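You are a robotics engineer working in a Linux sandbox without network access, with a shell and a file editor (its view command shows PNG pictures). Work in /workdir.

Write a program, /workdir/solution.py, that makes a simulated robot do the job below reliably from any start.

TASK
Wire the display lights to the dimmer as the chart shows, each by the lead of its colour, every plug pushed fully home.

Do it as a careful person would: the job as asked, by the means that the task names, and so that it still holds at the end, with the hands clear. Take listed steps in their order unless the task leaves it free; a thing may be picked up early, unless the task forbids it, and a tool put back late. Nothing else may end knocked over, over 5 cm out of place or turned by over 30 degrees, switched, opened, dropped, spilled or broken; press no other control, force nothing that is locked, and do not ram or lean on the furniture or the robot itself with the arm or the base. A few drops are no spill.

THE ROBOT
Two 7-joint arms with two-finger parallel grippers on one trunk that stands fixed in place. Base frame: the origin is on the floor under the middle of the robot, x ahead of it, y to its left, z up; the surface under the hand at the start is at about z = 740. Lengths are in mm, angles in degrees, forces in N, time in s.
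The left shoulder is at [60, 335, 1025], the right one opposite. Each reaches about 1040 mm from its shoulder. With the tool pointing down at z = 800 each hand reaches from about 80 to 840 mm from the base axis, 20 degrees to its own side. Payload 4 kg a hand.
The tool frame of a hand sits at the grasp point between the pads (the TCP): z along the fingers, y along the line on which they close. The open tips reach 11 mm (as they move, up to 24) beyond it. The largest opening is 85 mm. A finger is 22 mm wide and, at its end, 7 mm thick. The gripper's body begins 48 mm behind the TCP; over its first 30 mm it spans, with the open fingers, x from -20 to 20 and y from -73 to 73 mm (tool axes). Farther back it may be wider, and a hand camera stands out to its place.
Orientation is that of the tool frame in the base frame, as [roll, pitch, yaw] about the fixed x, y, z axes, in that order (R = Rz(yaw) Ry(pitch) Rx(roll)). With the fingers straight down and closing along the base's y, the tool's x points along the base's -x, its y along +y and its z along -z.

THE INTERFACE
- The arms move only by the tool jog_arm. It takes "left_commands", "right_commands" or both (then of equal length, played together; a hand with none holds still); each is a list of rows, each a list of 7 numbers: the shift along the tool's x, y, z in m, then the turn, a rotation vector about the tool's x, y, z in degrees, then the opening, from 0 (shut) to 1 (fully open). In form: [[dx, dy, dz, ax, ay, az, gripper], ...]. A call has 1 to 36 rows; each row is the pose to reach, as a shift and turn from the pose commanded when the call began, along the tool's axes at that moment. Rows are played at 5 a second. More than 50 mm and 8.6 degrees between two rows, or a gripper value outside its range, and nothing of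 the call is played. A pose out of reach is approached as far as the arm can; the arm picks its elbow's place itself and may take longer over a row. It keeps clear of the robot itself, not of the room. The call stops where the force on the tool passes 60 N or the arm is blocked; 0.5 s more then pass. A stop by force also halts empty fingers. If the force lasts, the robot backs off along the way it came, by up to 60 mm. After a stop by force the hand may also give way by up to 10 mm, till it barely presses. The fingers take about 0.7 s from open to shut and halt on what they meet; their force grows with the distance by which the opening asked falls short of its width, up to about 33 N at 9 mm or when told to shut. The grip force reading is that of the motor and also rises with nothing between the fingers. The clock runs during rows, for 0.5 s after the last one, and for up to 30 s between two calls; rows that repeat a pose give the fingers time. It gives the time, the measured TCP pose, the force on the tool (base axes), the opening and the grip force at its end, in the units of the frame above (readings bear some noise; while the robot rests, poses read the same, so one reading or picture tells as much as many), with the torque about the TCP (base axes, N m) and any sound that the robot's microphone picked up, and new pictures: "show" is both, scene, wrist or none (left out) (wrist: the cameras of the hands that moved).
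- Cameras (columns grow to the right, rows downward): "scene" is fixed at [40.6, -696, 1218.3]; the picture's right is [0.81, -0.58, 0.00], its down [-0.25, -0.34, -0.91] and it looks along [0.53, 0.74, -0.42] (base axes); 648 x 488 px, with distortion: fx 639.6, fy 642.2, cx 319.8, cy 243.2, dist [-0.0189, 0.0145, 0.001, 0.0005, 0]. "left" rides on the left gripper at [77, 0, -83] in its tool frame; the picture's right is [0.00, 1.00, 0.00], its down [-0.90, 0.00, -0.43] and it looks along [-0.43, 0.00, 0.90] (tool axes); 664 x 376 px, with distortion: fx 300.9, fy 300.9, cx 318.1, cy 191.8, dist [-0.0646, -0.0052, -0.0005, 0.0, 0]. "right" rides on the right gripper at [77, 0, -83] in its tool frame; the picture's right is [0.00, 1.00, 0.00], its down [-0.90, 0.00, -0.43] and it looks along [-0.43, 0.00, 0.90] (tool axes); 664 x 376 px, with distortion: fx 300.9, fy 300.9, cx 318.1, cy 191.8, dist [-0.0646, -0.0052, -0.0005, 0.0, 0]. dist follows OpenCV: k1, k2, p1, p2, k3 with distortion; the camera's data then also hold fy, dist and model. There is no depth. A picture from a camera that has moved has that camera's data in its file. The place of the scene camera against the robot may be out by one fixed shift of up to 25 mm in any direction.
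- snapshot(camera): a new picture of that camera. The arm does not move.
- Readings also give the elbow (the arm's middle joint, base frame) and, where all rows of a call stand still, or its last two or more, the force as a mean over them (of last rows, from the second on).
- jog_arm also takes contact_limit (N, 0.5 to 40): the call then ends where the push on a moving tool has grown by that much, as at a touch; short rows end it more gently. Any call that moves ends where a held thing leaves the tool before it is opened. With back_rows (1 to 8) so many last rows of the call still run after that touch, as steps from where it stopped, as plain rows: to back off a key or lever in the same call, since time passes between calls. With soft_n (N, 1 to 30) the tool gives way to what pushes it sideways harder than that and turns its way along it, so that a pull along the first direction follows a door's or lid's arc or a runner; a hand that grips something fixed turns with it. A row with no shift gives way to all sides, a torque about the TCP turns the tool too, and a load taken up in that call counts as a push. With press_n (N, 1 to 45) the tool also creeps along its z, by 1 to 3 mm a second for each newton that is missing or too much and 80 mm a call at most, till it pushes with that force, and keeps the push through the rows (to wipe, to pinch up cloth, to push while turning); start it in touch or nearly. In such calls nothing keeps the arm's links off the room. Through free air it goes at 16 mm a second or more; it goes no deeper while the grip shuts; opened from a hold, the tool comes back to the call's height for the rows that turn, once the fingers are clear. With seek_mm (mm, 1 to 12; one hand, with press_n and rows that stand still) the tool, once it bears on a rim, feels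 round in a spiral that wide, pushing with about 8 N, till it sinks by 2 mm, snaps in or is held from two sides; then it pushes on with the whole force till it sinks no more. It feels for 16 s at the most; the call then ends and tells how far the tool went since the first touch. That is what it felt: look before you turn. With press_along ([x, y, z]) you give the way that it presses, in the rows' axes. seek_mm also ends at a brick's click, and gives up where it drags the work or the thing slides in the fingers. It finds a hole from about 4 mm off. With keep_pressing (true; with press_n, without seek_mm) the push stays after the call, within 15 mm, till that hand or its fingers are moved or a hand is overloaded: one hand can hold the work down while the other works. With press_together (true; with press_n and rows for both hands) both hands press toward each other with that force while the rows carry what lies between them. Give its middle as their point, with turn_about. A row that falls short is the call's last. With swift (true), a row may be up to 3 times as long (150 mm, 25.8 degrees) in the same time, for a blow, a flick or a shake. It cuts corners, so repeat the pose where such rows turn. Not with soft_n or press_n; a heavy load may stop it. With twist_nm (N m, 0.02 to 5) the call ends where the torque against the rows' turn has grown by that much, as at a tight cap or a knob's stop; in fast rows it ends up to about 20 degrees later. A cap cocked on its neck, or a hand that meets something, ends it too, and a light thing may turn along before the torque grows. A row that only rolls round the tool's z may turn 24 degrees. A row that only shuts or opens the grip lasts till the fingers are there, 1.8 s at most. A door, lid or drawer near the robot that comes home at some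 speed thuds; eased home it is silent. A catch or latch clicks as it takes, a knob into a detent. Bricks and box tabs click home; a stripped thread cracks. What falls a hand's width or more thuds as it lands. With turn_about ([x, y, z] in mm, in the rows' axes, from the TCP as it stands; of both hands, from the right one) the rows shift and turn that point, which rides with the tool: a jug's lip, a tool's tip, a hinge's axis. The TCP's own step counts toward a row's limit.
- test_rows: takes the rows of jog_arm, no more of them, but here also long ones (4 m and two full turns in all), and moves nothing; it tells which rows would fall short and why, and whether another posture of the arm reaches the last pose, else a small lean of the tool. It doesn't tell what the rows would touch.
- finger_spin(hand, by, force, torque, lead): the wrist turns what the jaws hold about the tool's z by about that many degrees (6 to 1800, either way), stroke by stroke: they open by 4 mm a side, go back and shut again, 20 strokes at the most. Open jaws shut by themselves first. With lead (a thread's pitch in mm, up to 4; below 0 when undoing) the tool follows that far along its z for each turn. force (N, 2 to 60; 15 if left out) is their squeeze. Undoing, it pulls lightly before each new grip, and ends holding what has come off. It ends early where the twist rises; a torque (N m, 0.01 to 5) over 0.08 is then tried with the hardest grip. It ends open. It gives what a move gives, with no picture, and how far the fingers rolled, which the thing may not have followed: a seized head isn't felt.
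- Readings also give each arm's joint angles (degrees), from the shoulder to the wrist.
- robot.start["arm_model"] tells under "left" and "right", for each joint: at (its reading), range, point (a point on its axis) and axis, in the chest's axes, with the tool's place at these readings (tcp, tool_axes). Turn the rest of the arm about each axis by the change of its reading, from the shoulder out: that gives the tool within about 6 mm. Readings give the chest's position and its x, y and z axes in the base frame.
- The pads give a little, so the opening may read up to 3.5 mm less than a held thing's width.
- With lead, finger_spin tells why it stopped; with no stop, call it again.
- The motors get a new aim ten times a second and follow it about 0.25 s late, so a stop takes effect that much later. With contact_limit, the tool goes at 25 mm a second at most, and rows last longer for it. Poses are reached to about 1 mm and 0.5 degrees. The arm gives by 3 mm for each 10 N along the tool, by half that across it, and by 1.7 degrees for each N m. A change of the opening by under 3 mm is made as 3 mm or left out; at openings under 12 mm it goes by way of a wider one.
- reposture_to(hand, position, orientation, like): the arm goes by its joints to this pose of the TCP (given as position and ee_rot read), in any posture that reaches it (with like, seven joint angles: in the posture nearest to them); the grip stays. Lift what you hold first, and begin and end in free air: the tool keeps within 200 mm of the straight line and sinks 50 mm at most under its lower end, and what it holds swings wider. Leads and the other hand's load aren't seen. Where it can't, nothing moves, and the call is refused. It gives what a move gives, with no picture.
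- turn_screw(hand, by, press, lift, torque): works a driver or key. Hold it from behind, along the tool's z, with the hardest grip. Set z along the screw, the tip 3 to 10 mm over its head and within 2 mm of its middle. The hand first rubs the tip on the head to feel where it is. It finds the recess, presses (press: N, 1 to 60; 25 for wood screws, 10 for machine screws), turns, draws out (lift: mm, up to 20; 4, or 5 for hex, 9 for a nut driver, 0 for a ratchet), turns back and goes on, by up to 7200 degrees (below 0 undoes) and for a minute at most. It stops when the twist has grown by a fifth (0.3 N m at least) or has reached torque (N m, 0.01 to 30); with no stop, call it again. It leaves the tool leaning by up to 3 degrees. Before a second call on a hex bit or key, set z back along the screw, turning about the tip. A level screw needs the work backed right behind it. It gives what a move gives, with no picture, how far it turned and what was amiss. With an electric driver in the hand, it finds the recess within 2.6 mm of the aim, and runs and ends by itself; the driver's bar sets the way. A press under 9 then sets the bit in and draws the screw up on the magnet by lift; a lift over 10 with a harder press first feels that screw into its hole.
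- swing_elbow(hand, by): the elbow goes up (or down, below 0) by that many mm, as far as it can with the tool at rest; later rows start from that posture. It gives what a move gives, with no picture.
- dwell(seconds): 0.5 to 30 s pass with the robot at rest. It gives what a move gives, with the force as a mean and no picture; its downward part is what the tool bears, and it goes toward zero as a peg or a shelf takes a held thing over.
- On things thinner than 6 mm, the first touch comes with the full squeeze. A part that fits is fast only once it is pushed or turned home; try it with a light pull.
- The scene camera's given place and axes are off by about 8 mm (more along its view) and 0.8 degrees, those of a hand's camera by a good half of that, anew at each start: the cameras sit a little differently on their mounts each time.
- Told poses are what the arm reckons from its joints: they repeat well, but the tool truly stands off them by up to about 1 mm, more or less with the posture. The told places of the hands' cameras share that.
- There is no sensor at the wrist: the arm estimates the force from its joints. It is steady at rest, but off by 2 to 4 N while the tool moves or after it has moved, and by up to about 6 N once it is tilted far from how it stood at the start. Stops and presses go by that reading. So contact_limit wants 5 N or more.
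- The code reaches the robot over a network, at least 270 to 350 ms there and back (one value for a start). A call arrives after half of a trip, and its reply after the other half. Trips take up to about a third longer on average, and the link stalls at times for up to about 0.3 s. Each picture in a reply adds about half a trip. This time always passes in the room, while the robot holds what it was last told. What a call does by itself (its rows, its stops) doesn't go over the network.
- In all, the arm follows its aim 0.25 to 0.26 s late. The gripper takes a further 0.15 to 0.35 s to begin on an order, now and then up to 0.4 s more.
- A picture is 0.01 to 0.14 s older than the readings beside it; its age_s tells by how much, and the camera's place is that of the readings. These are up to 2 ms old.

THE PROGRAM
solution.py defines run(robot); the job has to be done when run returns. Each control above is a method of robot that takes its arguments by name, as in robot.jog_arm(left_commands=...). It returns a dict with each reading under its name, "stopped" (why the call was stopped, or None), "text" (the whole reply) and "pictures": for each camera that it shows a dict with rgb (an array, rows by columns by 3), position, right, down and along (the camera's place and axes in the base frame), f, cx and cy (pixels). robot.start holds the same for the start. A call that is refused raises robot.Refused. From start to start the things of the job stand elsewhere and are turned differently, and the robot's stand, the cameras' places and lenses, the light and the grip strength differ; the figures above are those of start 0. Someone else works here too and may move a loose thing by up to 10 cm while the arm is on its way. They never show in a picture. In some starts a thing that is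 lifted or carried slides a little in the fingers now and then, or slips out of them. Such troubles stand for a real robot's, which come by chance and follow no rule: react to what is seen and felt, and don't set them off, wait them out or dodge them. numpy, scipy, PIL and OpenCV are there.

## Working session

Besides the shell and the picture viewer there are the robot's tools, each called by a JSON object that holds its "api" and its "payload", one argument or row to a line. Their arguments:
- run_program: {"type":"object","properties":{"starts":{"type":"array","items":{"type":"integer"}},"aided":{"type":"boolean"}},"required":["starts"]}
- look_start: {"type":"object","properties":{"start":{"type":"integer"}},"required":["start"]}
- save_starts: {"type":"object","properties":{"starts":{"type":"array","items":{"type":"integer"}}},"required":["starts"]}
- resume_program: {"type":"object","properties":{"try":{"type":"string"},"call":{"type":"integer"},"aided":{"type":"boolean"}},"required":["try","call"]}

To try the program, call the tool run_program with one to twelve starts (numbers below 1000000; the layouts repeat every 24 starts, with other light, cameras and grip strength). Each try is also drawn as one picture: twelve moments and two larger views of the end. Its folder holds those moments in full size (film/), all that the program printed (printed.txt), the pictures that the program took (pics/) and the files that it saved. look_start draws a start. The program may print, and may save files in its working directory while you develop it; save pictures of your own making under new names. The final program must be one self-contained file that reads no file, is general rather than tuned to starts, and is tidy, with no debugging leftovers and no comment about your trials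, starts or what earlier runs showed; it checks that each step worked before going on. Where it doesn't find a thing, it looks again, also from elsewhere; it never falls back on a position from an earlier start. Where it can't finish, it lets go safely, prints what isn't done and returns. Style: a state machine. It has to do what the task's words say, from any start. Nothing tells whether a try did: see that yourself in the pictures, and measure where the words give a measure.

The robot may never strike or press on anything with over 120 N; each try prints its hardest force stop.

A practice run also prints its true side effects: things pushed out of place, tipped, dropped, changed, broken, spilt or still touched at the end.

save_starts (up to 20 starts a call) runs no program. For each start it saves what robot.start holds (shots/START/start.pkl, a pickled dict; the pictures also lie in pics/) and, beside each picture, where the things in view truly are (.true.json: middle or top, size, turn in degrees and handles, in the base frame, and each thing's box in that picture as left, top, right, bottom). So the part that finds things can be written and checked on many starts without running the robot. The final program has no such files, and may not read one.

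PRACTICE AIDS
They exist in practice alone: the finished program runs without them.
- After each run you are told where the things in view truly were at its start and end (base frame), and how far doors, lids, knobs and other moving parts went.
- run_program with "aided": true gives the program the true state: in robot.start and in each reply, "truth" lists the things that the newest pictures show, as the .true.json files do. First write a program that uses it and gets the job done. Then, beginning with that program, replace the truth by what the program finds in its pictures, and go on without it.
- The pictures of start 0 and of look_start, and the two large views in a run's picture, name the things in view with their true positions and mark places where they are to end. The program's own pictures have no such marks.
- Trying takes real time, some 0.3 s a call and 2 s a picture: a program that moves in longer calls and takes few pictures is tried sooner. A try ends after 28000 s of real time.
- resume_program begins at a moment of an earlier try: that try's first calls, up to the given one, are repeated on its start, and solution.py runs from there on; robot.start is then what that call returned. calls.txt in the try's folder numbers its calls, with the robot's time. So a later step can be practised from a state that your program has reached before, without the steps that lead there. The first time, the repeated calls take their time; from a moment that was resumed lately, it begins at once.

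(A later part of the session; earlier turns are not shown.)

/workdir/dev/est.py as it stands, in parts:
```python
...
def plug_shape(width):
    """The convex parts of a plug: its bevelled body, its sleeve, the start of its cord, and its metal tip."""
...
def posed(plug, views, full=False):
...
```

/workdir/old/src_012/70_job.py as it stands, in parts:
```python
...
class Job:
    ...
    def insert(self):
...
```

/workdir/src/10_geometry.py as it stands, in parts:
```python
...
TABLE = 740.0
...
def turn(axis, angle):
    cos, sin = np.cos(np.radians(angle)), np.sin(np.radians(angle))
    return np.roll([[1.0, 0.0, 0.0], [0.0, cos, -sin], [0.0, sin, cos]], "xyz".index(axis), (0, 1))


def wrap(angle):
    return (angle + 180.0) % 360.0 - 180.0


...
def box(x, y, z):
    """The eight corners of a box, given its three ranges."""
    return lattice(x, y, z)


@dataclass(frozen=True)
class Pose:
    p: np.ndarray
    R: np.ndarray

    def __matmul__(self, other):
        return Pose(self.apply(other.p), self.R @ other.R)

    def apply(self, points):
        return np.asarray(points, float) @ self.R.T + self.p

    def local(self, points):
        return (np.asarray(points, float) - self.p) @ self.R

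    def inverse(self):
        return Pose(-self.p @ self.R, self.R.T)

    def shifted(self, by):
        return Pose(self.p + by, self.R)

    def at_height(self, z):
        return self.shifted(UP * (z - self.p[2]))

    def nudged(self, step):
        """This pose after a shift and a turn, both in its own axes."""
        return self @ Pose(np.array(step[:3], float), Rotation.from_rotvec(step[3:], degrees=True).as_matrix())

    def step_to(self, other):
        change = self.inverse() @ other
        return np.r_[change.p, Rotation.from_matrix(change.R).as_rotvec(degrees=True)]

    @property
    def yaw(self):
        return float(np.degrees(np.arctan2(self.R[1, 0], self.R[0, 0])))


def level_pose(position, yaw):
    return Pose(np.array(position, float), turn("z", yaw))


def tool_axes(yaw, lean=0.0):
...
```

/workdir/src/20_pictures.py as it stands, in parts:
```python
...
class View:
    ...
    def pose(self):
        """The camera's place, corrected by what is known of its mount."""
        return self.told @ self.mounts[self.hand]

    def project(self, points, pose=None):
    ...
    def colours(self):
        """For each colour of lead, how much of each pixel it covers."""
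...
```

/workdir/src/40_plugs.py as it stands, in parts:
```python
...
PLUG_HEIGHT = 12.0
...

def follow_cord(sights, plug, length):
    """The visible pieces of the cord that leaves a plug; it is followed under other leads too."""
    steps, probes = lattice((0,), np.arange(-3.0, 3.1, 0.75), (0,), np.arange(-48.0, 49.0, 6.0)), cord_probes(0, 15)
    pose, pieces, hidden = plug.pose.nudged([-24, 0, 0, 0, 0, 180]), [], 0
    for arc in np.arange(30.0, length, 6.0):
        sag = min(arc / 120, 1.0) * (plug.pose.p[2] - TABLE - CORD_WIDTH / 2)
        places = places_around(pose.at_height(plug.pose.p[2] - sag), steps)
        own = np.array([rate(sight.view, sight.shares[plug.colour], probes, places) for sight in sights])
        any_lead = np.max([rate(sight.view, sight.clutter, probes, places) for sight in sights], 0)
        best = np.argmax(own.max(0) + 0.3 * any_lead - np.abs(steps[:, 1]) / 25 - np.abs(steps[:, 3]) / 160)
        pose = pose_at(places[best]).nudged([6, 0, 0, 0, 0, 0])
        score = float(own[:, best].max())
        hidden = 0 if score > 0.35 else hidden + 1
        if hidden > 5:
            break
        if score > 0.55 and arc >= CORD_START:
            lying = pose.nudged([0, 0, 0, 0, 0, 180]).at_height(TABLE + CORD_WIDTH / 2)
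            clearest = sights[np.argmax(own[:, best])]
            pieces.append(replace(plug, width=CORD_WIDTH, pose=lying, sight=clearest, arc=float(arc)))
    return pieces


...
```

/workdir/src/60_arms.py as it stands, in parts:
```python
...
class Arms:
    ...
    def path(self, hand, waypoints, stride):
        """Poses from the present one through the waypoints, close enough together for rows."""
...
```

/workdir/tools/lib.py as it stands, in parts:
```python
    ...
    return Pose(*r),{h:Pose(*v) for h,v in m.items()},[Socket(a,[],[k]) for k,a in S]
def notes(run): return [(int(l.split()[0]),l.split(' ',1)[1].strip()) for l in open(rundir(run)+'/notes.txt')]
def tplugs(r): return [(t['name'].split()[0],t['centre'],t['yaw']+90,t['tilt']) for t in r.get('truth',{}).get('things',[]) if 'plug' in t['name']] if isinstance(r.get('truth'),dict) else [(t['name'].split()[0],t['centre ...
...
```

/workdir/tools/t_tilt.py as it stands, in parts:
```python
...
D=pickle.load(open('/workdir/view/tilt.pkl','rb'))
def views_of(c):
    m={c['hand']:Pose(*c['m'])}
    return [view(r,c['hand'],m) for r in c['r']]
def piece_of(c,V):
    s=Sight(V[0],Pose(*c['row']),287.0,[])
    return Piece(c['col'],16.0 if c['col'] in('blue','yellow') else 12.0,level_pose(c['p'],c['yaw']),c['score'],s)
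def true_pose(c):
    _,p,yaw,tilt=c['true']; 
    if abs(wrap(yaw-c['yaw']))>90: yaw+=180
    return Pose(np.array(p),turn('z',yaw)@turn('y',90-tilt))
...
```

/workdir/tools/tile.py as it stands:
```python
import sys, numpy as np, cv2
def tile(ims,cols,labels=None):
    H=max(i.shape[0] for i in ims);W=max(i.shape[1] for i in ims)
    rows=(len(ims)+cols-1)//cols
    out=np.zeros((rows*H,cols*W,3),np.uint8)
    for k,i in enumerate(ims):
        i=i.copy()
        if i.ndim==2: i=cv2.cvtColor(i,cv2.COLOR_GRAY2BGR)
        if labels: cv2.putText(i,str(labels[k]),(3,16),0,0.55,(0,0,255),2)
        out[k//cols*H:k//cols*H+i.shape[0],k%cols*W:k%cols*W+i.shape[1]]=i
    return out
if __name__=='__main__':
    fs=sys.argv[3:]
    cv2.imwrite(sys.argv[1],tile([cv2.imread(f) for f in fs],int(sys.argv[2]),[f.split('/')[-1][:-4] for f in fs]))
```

```bash
cd /workdir; cat tools/t_snag.py; cat dev/main.py
```

```text
# every INSERT attempt in logged runs: snag in lift/carry?, plug tilt before the push, outcome
import sys; sys.path.insert(0,'/workdir/tools')
from lib import *
from collections import Counter
tot=Counter()
for d in sorted(sum([glob.glob(f'/workdir/runs/{r}_*') for r in sys.argv[1:]],[])):
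    if not os.path.exists(d+'/log.pkl'): continue
    run=os.path.basename(d); L=load(run); N=notes(run)
    cur=None; seen=Counter()
    for i,(k,t) in enumerate(N):
        if t.startswith('move'): cur=dict(hand=t.split()[1],col=t.split()[2],sock=t.split()[-1],k=k,snag=[],push=[])
        if cur is None: continue
        if t.startswith('gripped'): cur['w']=float(t.split()[1]); cur['kg']=k
        if t in('STATE lift','STATE carry'):
            k2=next(kk for kk,tt in N[i+1:] if tt.startswith('STATE'))
            cur['snag']+=[(t[6:],j) for j in range(k+1,k2+1) if L[j].get('stopped')]
        if t.startswith('pushed') or t.startswith('sought'): cur['push'].append(t)
        if t in('STATE release',) and cur['push']:
            first='snap' in cur['push'][0] or (len(cur['push'])>1 and 'snap' in cur['push'][1] and cur['push'][1].startswith('pushed 40')); ok='snap' in cur['push'][-1]
            light=abs(int(cur['sock']))>100
            tot[light,bool(cur['snag']),'first' if first else 'later' if ok else 'fail']+=1
            if not first or cur['snag']: print(run,cur['k'],cur['col'],cur['sock'],cur.get('w'),cur['snag'],'first' if first else 'later' if ok else 'FAIL',cur['push'][0].split('off')[1].split(']')[0])
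            cur=None
for k in sorted(tot): print('light' if k[0] else 'dimmer','snag' if k[1] else 'free',k[2],tot[k])

class DevJob(Job):
    def survey(self):
        if self.arms.reply['time']>1400 and not all(s.filled for s in self.sockets): return self.finish
        return super().survey()
def run(robot):
    robot=_Recorder(robot); job=DevJob(robot)
    try: job.run()
    finally:
        print({k:v for k,v in job.tries.items() if k in ('survey','haul','comb','hand_over','lay_down','give_up_grasp','withdraw','inspect','reseat')})
        robot.save(); _pk.dump(((job.row.p,job.row.R) if job.row else None,{h:(m.p,m.R) for h,m in job.arms.mounts.items()},[(s.kind,s.along) for s in job.sockets]),open('cal2.pkl','wb'))
```

```bash
cd /workdir && cat tools/t_tilt.py && cat > tools/t_tilt5.py <<'EOF'
from t_tilt import *
exec(open('/workdir/dev/est.py').read())
E=[]; t0=time.time()
for i in range(len(D)):
    c=D[i]; V=views_of(c); p=piece_of(c,V); f=posed(p,V[:1],True); pose=p.pose.nudged(f.x[:6]); T=true_pose(c)
    yaw,pitch,roll=Rotation.from_matrix(pose.R).as_euler('ZYX',degrees=True)
    low=min(pose.apply(q)[:,2].min() for q in plug_shape(p.width)[:2])-TABLE
    e=[i,p.width,c['true'][3]-90,-pitch-(c['true'][3]-90),wrap(2*roll)/2 if p.width>13 else wrap(4*roll)/4,wrap(yaw-T.yaw),*T.local(pose.p),pose.p[2]-low-T.p[2],f.x[6],(np.abs(f.fun)<1).mean(),c['w']]; E.append(e)
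    if abs(e[3]-1)>4 or abs(e[4])>10 or abs(e[5])>3: print(c['run'][9:],c['col'],np.array(e).round(1))
E=np.array(E); print('i width truepitch dpitch roll dyaw dx dy dz dzTouch bias inl w'); print('mean',E.mean(0).round(2)); print('sd  ',E.std(0).round(2)); print('s/each',(time.time()-t0)/len(E))
EOF
cd tools && python t_tilt5.py
```

```text
import sys; sys.path.insert(0,'/workdir/tools')
from lib import *
import time
D=pickle.load(open('/workdir/view/tilt.pkl','rb'))
def views_of(c):
    m={c['hand']:Pose(*c['m'])}
    return [view(r,c['hand'],m) for r in c['r']]
def piece_of(c,V):
    s=Sight(V[0],Pose(*c['row']),287.0,[])
    return Piece(c['col'],16.0 if c['col'] in('blue','yellow') else 12.0,level_pose(c['p'],c['yaw']),c['score'],s)
def true_pose(c):
    _,p,yaw,tilt=c['true']; 
    if abs(wrap(yaw-c['yaw']))>90: yaw+=180
    return Pose(np.array(p),turn('z',yaw)@turn('y',90-tilt))
def crop(v,pose,width,extra=None,z=4):
    c=np.round(v.project(pose.apply([-4,0,0]))).astype(int); o=c-50
    im=cv2.warpAffine(bgr(v),np.array([[z,0,-o[0]*z],[0,z,-o[1]*z]],float),(100*z,100*z),flags=cv2.INTER_CUBIC)
    for part in (extra if extra is not None else plug_parts(width)):
        q=(v.project(pose.apply(part))-o)*z
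        cv2.polylines(im,[cv2.convexHull(np.round(q).astype(np.int32))],True,(0,255,0),1)
    return im
if __name__=='__main__':
    ims=[]
    for i in eval(sys.argv[1]):
        c=D[i]; V=views_of(c); p=piece_of(c,V)
        ims+=[crop(v,true_pose(c),p.width,[]) for v in V]+[np.zeros((400,400,3),np.uint8)]*(3-len(V))
        cv2.putText(ims[-3],'%d tilt %d'%(i,c['true'][3]),(3,14),0,0.6,(0,255,0),1)
    im=np.vstack([np.hstack(ims[i:i+6]) for i in range(0,len(ims),6)])
    cv2.imwrite('/workdir/view/a.png',cv2.resize(im,None,fx=2/3,fy=2/3,interpolation=cv2.INTER_AREA))
120 blue [ 3.  16.   0.   6.3 -4.9 -1.   1.1 -0.8 -4.9  1.8 -0.1  1.  16.1]
120 blue [12.  16.  13.  -6.6  0.2 -0.6  0.7 -0.1 -3.  -1.6 -0.1  1.  16.1]
121 black [27.  12.   0.  -3.1  0.2  0.3 -3.9  0.1  1.8  0.7 -0.4  1.  12. ]
121 red [31.  12.  12.  -5.1  2.5  0.3 -1.7  0.4 -0.6 -1.4 -0.7  1.  12. ]
125 yellow [32.  16.   0.  15.9 -6.9 -0.7 -0.8 -1.1 -1.4  3.8 -0.5  1.  15.9]
125 yellow [33.  16.   0.  -6.6  0.3 -0.1 -0.  -0.3 -0.9  1.4 -0.2  1.  15.9]
125 red [42.  12.   0.   5.9 -4.3 -0.4  0.3 -0.7 -1.9  1.6 -0.7  1.  11.8]
125 red [43.  12.   0.   7.1 -5.9  0.6  0.9 -0.2 -3.   1.9 -0.6  1.  11.8]
125 blue [45.  16.  18.  -4.1  1.5  0.1  0.3  0.2 -4.1 -1.1 -0.2  1.  15.9]
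125 blue [46.  16.  18.  -4.6 -4.4 -0.4 -0.3 -0.  -3.3 -0.9 -0.3  1.  15.9]
125 yellow [ 47.   16.    0.   28.2 -62.3   0.3  -0.2  -0.3   1.    7.9  -0.3   0.9  15.9]
127 red [48.  12.   0.   6.   2.2  0.6 -1.6  0.2  0.2  1.4 -0.7  1.  11.8]
127 black [51.  12.   0.  -4.1  0.7 -0.2 -1.2  0.   4.6  0.9 -0.6  1.  11.8]
127 black [53.  12.   3.  -6.7  1.3  0.  -1.   0.5  3.4 -0.1 -0.4  1.  11.8]
127 red [56.  12.  17.  -7.3  3.7  0.8 -1.5 -0.1  0.  -1.8 -0.6  1.  11.8]
127 black [57.  12.   4.  -4.1 -0.2  0.2  0.1  0.9  1.3 -1.  -0.3  1.  11.8]
127 red [60.  12.  17.  -5.6  2.9  0.2 -1.  -0.3  2.5 -1.5 -0.8  1.  11.8]
127 red [62.  12.  17.  -9.3  3.9  0.9 -0.9  0.  -2.7 -2.1 -0.4  1.  11.8]
127 black [63.  12.   4.  -7.4  0.4 -0.8 -0.9  0.2  3.2 -0.2 -0.4  1.  11.8]
128 yellow [70.  16.  10.  -9.6 -0.2  0.1  2.4 -0.6 -8.3 -1.9  0.5  1.  16. ]
128 black [ 71.   12.    0.    7.  -11.6  -1.5  -4.2  -2.4   2.4   2.2   0.5   0.8  12.4]
128 red [75.  12.   0.   6.6 -4.8 -0.3  0.2 -1.6 -1.5  1.7 -0.6  1.  12.1]
128 yellow [81.  16.  11.  -3.4 -0.7 -0.2  1.4 -0.9 -8.2 -1.4  0.4  1.  16. ]
128 yellow [82.  16.  11.   5.2 -1.7 -0.5  0.5 -1.4 -2.8  0.3 -0.1  1.  16. ]
130 blue [85.  16.   8.  -3.4 -1.8 -0.2  0.7 -0.  -2.7 -0.8 -0.2  1.  16. ]
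130 blue [92.  16.  14.  -7.8 -1.2 -0.1  0.7 -0.  -6.6 -1.6  0.   1.  16. ]
130 red [93.  12.   9.  -6.2 -0.4  0.4  2.3  1.2 -4.  -1.4 -0.1  1.  12. ]
130 red [94.  12.  18.  -8.8  1.9  0.   1.2  0.5 -3.4 -2.  -0.3  1.  12. ]
130 red [ 95.   12.   18.  -10.9   2.4   0.7   0.8   0.2  -3.8  -2.4  -0.3   1.   12. ]
131 red [111.   12.    8.   -4.6   0.3  -0.5  -0.4   0.   -1.9  -1.3  -0.3   1.   11.9]
132 yellow [115.   16.    0.   14.7   4.8   1.   -0.3  -0.5  -1.7   3.4  -0.4   1.   16.1]
132 yellow [116.   16.    0.   17.1  -6.3  -0.2  -1.2  -0.6  -0.3   4.   -0.4   1.   16.1]
132 yellow [117.   16.    0.   16.    3.6   0.3  -0.8  -1.    0.9   3.5  -0.4   1.   16.1]
132 blue [119.   16.    0.    5.    1.2   0.5   1.2   0.1  -1.8   1.2  -0.2   1.   16.1]
132 blue [120.   16.    9.   -4.5   2.    0.8   1.1   0.1  -2.8  -0.8   0.1   1.   16.1]
132 black [121.   12.    0.   -4.7   0.6  -0.4  -2.9   0.3   5.4   1.1  -0.5   1.   11.9]
132 yellow [127.   16.    0.   -4.5  -1.4  -0.    0.7  -0.7  -1.7   1.1  -0.    1.   16.1]
132 yellow [128.   16.    0.   -3.4  -1.    0.    1.8  -0.8  -4.7   0.8   0.2   1.   16.1]
132 yellow [129.   16.    0.   15.7   4.3  -0.   -0.2  -0.8  -0.9   3.5  -0.5   1.   16.1]
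132 blue [130.   16.   10.   -3.3  -0.2  -0.2   1.2  -0.4  -5.3  -0.6   0.2   1.   16.1]
133 yellow [131.   16.    0.   -4.2  -0.4  -0.2  -1.3  -0.2   1.5   1.   -0.3   1.   16. ]
133 yellow [132.   16.    1.    5.7  -3.1  -0.3   0.9   0.2  -2.2   1.7  -0.2   1.   16. ]
133 yellow [133.   16.    8.    5.6  -3.6  -0.9   0.3   0.5  -2.2   1.1  -0.3   1.   16. ]
133 black [135.   12.    6.   -5.1   0.2   0.4  -1.8   0.    1.   -1.8  -0.3   0.9  12.1]
133 black [136.   12.    7.   -6.9   0.2   0.4  -1.3  -0.1  -0.1  -2.   -0.2   1.   12.1]
133 yellow [140.   16.    9.    8.4   0.5  -0.9   0.    0.2  -2.5   1.5   0.    1.   16. ]
133 yellow [141.   16.    8.   -6.3   1.3  -0.3   1.3   0.   -5.7  -1.5   0.2   1.   16. ]
133 black [143.   12.    0.   -8.4   2.1   0.6  -4.8  -0.2   7.9   2.   -0.8   1.   12.1]
133 black [144.   12.    0.   -3.4   0.9   0.5  -2.8  -0.8   3.3   0.8  -0.5   1.   12.1]
133 black [145.   12.    0.   -4.2  -1.2  -0.2  -3.1  -0.4   4.4   1.   -0.6   0.9  12.1]
134 yellow [146.   16.    0.   -4.5  -1.9  -0.    0.3  -0.4  -0.2   1.2  -0.1   1.   15.9]
134 yellow [148.   16.    0.   -3.8   0.4  -0.2   0.3  -0.2  -1.    0.9  -0.1   1.   15.9]
134 blue [150.   16.    8.    5.6   2.4   0.6   0.3   0.3  -2.4   1.   -0.1   1.   15.9]
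134 blue [151.   16.   17.    8.9  -0.1   0.1  -1.    0.7  -0.4   2.5  -0.1   1.   15.9]
134 black [157.   12.   11.   -7.    0.2   0.1  -2.8   0.5   3.7  -2.2  -0.5   0.9  11.9]
134 yellow [158.   16.    0.   -4.2  -1.7   0.1   0.6  -0.9  -1.6   1.1  -0.1   1.   15.9]
134 yellow [159.   16.    0.   -4.   -0.3  -0.1  -0.6  -0.1   2.6   0.9  -0.3   1.   15.9]
i width truepitch dpitch roll dyaw dx dy dz dzTouch bias inl w
mean [80.5  13.9   3.53  0.21 -0.42 -0.05 -0.27 -0.21 -1.1   0.39 -0.28  0.99 13.87]
sd   [46.76  2.    5.48  5.22  5.53  0.43  1.47  0.72  2.76  1.25  0.25  0.02  2.03]
s/each 0.22199735818085847
```

```bash
cd /workdir && python tools/t_snag.py 019 021 022 024 2>&1 | tail -12; cat tools/t_asl.py | head -30; python - <<'EOF'
import sys; sys.path.insert(0,'/workdir/tools')
from lib import *
from collections import Counter
for d in sorted(glob.glob('/workdir/runs/0*')):
    if not os.path.exists(d+'/notes.txt') or int(os.path.basename(d)[:3])<16: continue
    out=[]
    for k,t in notes(os.path.basename(d)):
        if t.startswith('move'): col=t.split()[2]
        if t.startswith('grip '): g=t.split()
        if t.startswith('gripped') and g[2]=='0.0':
            w=float(t.split()[1]); roll=g[g.index('roll')+1] if 'roll' in g else '0.0'
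            if float(roll)==0 and (16.5<w<19 if col in('blue','yellow') else 12.6<w<16): out.append((col[:3],w,g[g.index('pin')+1] if 'pin' in g else ''))
    if out: print(os.path.basename(d),out[:9])
EOF
```

```text
024_start85 23 yellow -20 16.0 [] FAIL  [-3.1 -0.1 -1.3
024_start85 60 black -60 12.0 [] FAIL  [-9.3 -0.6 -0.7
024_start85 95 blue 20 16.0 [] FAIL  [-9.6 -0.  -1.1
024_start86 23 yellow -20 16.1 [] FAIL  [-7.2  0.9 -0.5
024_start86 58 blue 20 16.1 [] FAIL  [-5.4  0.7 -2. 
024_start86 94 red 60 11.9 [] FAIL  [-4.3 -0.1 -3.6
dimmer free fail 35
dimmer free first 111
dimmer free later 1
light free fail 5
light free first 74
light snag first 5
import sys; sys.path.insert(0,'/workdir/tools')
from lib import *
for f in sorted(glob.glob('/workdir/runs/0[12]*/log.pkl')):
    run=f.split('/')[-2]
    if run<'017' or run>'025': continue
    N=notes(run); L=None
    for i,(k,t) in enumerate(N):
        if t.startswith('move'): mv=t.split()
        if t.startswith('grip arc'): g=t
        if t.startswith('gripped') and g.startswith('grip arc 0.0'):
            w=float(t.split()[1]); W=16 if mv[2] in('blue','yellow') else 12
            if W+0.45<w<W+3.5 or (W==16 and 12.5<w<15.5):
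                L=L or load(run); h=mv[1]; ws=[]
                for r in L[k:k+9]:
                    if r[h+'_gripper_width']>21: break
                    ws.append('%.1f@%.0f'%(r[h+'_gripper_width'],r['time']-L[k]['time']))
                print(run,k,mv[2],g[13:].replace('shift','s').replace('lean','l').split('for')[0],' '.join(ws))
016_start19 [('blu', 18.9, '0')]
016_start9 [('blu', 18.4, '0'), ('blu', 18.4, '0')]
017_start0 [('blu', 16.6, '0'), ('yel', 16.6, '0')]
017_start2 [('bla', 12.8, '0')]
019_start37 [('red', 15.9, '0'), ('red', 15.9, '0')]
021_start54 [('red', 13.2, '3'), ('bla', 15.8, '0')]
```

```bash
cd /workdir && python tools/t_snag.py 019 021 2>&1 | cut -c1-110 | tail -42
```

```text
019_start41 105 blue 320 16.1 [('carry', 112)] first  [ 0.1 -0.3  0.7
019_start41 217 red -180 11.9 [('carry', 224)] first  [-0.3  0.8 -0.7
019_start46 147 yellow -321 16.0 [] FAIL  [-7.2  0.1  0.2
019_start46 209 yellow -321 16.0 [] FAIL  [-5.6 -0.1  1.5
019_start46 252 yellow -321 16.0 [] FAIL  [-3.7 -0.1  0.4
021_start48 118 yellow -320 16.0 [('carry', 124)] first  [0.1 0.1 0.5
021_start51 173 blue 320 16.0 [('carry', 180)] first  [ 0.6 -0.1  0. 
021_start54 51 blue 20 15.8 [] FAIL  [-9.   4.6 -1. 
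021_start57 37 yellow -20 16.0 [] FAIL  [-5.7 -0.4 -2.1
021_start57 127 blue 320 16.0 [('carry', 134)] first  [ 1.9 -0.3 -0.1
021_start57 142 yellow -320 16.0 [] FAIL  [-4.5  0.3  0.5
021_start67 38 blue 20 16.1 [] FAIL  [-4.9  0.1 -0.7
021_start67 67 blue 20 16.1 [] FAIL  [-9.1 -2.5 -4.4
021_start67 95 blue 20 16.1 [] FAIL  [-2.5  1.6 -4.1
021_start67 124 blue 20 16.1 [] FAIL  [-3.   0.5 -1.6
021_start67 153 blue 20 16.1 [] FAIL  [-4.7 -3.6 -1.9
021_start67 182 blue 20 16.1 [] FAIL  [-3.3  1.  -3.2
021_start67 212 blue 20 16.1 [] FAIL  [-6.4  0.3 -0.4
021_start67 241 blue 20 16.1 [] FAIL  [-5.3  0.1 -0.7
021_start67 270 blue 20 16.1 [] FAIL  [-4.2  1.6 -1. 
021_start68 23 yellow -20 16.0 [] later  [-9.9 -2.1 -0.7
dimmer free fail 11
dimmer free first 79
dimmer free later 1
light free fail 4
light free first 72
light snag first 5
```

```bash
cd /workdir && python - <<'EOF'
import re
p='src/40_plugs.py'; s=open(p).read()
s=s.replace('''def follow_cord(sights, plug, length):''','''@dataclass(frozen=True)
class Tilt:
    """How a plug truly lies, against the level pose in which it was found."""
    ahead: float = 0.0
    rise: float = 0.0
    pitch: float = 0.0              # nose up
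    roll: float = 0.0

    @property
    def pose(self):
        return Pose(np.array([self.ahead, 0.0, self.rise]), turn("y", -self.pitch) @ turn("x", self.roll))


@lru_cache(maxsize=None)
def plug_shape(width):
    """The convex parts of a plug as they show in a picture: its bevelled body, its sleeve and the start of its cord."""
    sizes = np.array([13.9, width / 2, PLUG_HEIGHT / 2]) - 1.45 * (1 - np.eye(3))
    ring = np.array([turn("x", angle)[:, 1] for angle in range(0, 360, 30)])
    cones = [((-13.5, 4.4), (-23.0, 2.7)), ((-13.5, 2.2), (-40.0, 2.2))]
    return [np.concatenate([box(*zip(-size, size)) for size in sizes]) + [0.25, 0.0, 0.0],
            *[np.concatenate([ring * radius + [x, 0.0, 0.0] for x, radius in cone]) for cone in cones]]


def outside(pixels, corners):
    """How far these pixels lie outside the convex hull of some corners."""
    hull = corners[cv2.convexHull(corners.astype(np.float32), returnPoints=False)[:, 0]]
    normals = (np.roll(hull, -1, 0) - hull) @ [[0.0, -1.0], [1.0, 0.0]]
    normals /= np.linalg.norm(normals, axis=1, keepdims=True)
    return (pixels @ normals.T - (hull * normals).sum(1)).max(1)


def outline(view, plug):
    """The places near a plug at which its colour ends in this view, to a third of a pixel."""
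    corner = np.floor(view.project(plug.pose.p)) - 48
    own = cv2.warpAffine(view.colours[plug.colour], np.c_[3.0 * np.eye(2), -3.0 * corner], (288, 288)) > 0.5
    pixels = np.argwhere(own & ~ndimage.binary_erosion(own, border_value=1))[::3, ::-1] / 3.0 + corner
    return pixels[outside(pixels, view.project(plug.pose.apply(box((-24, 19), (-14, 14), (-6, 12))))) < 0]


def fit_outlines(plug, views):
    """The pose, in a plug's own frame, in which its shape fits these views best; and the share of outline that fits.

    Each view may be out by a small shift, and all outlines by a common thickness.
    """
    outlines = [outline(view, plug) for view in views]
    if len(views) < 2 or min(map(len, outlines)) < 40:
        return None, 0.0

    def misses(values):
        pose, shifts = plug.pose.nudged(values[:6]), values[7:].reshape(-1, 2)
        parts = [pose.apply(part) for part in plug_shape(plug.width)]
        apart = [np.min([outside(pixels + shift, view.project(part)) for part in parts], 0)
                 for view, pixels, shift in zip(views, outlines, shifts)]
        return np.r_[np.concatenate(apart) - values[6], np.repeat(0.5 * shifts, 16)]

    rest = np.zeros(1 + 2 * len(views))
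    fits = [least_squares(misses, np.r_[0, 0, 1, roll, 0, 0, rest], loss="cauchy", f_scale=0.6, ftol=1e-4,
                          x_scale=np.r_[1, 1, 1, 5, 5, 5, rest + 1]) for roll in (-30, 0, 30, 90)]
    best = min(fits, key=lambda each: each.cost)
    return plug.pose.inverse() @ plug.pose.nudged(best.x[:6]), np.mean(np.abs(best.fun[:sum(map(len, outlines))]) < 1)


def tilt_of(plug, views):
    """A plug's tilt as these views show it. One that is doubtful, or too slight to matter, counts as none."""
    pose, share = fit_outlines(plug, views)
    if share < 0.8:
        return Tilt()
    _, dip, roll = Rotation.from_matrix(pose.R).as_euler("ZYX", degrees=True)
    sides = 2 if plug.width > PLUG_HEIGHT else 4
    pitch, roll = -dip - 1.0, wrap(sides * roll) / sides
    if abs(pitch) < 3.5 and abs(roll) < 12.0 and pose.p[2] < 2.0:
        return Tilt()
    return Tilt(pose.p[0], pose.p[2], pitch, roll * (abs(roll) >= 12.0))


def follow_cord(sights, plug, length):''')
open(p,'w').write(s)
EOF
cat > tools/t_tilt6.py <<'EOF'
from t_tilt import *
E=[]; t0=time.time()
for i in range(len(D)):
    c=D[i]; V=views_of(c); p=piece_of(c,V); rel,share=fit_outlines(p,V)
    if rel is None: print(i,'none',[len(outline(v,p)) for v in V]); continue
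    pose=p.pose@rel; T=true_pose(c)
    yaw,pitch,roll=Rotation.from_matrix(pose.R).as_euler('ZYX',degrees=True)
    e=[i,p.width,c['true'][3]-90,-pitch-(c['true'][3]-90),wrap(2*roll)/2 if p.width>13 else wrap(4*roll)/4,wrap(yaw-T.yaw),*T.local(pose.p),*rel.p,share,min(len(outline(v,p)) for v in V),len(V)]; E.append(e)
    if abs(e[3]-1)>2 or abs(e[4])>10 or abs(e[5])>3 or share<0.85 or abs(e[8])>1.2: print(c['run'][9:],c['col'],np.array(e).round(2))
E=np.array(E); print('i width truepitch dpitch roll dyaw dx dy dz relx rely relz share npix nv'); print('mean',E.mean(0).round(2)); print('sd  ',E.std(0).round(2)); print('min ',E.min(0).round(2));print('max ',E.max(0).round(2)); print('s/each',(time.time()-t0)/len(E))
L=E[E[:,2]==0]; print('level: relz',L[:,11].mean(),L[:,11].std(),L[:,11].max(),'relx',L[:,9].mean(),L[:,9].std())
EOF
cd tools && python t_tilt6.py
```

```text
121 blue [ 25.    16.     0.     0.72  -0.93  -0.17  -0.16  -1.79   1.24  -0.24   0.17   1.24   1.   149.     2.  ]
125 red [43.   12.    0.    1.7  -4.63  0.6  -0.52 -0.15 -0.18  0.76  0.08 -0.18  0.84 68.    3.  ]
125 yellow [ 47.    16.     0.     0.52  -5.59  -0.19   0.15  -0.56   0.01   0.23  -0.26   0.01   0.84 134.     3.  ]
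127 black [ 53.    12.     3.     1.21   1.82   0.18   0.93   0.4   -1.24   0.35  -0.18  -0.19   0.97 148.     3.  ]
128 black [ 71.    12.     0.     2.78  -8.33  -1.17  -2.    -1.7   -1.28   0.23  -0.06  -1.28   0.73 139.     3.  ]
130 blue [ 92.    16.    14.     1.13   4.15   0.5   -0.83   0.04   1.22  -2.19  -0.04   3.98   0.99 149.     3.  ]
131 black [114.    12.    -1.    -0.96   0.18  -0.92  -1.62  -0.46   0.43  -0.08   0.38   0.46   0.8  144.     2.  ]
134 black [156.    12.     3.     0.59   0.33   0.37  -1.06   0.89  -0.28   0.11   0.2    0.67   0.85 156.     3.  ]
134 black [157.    12.    11.     0.82   0.09   0.01  -1.8    0.68  -0.23  -1.43   0.13   2.43   0.82 155.     3.  ]
i width truepitch dpitch roll dyaw dx dy dz relx rely relz share npix nv
mean [ 80.5   13.9    3.53   1.01   0.06  -0.04  -0.68  -0.18   0.11  -0.29   0.03   0.93   0.98 139.79   2.91]
sd   [46.76  2.    5.48  0.56  3.04  0.39  0.8   0.69  0.51  0.85  0.2   1.34  0.04 17.33  0.28]
min  [ 0.   12.   -2.   -0.96 -8.33 -1.17 -2.93 -2.41 -1.28 -2.37 -0.42 -1.28  0.73 68.    2.  ]
max  [161.    16.    18.     2.78   5.9    0.92   1.43   1.33   1.24   1.49   0.57   4.62   1.   175.     3.  ]
s/each 0.5807945036593779
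level: relz 0.09950391760884876 0.5012180274840036 1.2443259991258628 relx 0.2634077610929917 0.3367464743667161
```

```bash
cd /workdir && diff -rq src old/src_026; cmp solution.py old/solution_026.py && echo "solution = clean 026"; grep -n "def tilt_of\|def fit_outlines\|class Tilt" src/*.py
```

```text
Files src/40_plugs.py and old/src_026/40_plugs.py differ
solution = clean 026
src/40_plugs.py:180:class Tilt:
src/40_plugs.py:218:def fit_outlines(plug, views):
src/40_plugs.py:241:def tilt_of(plug, views):
```

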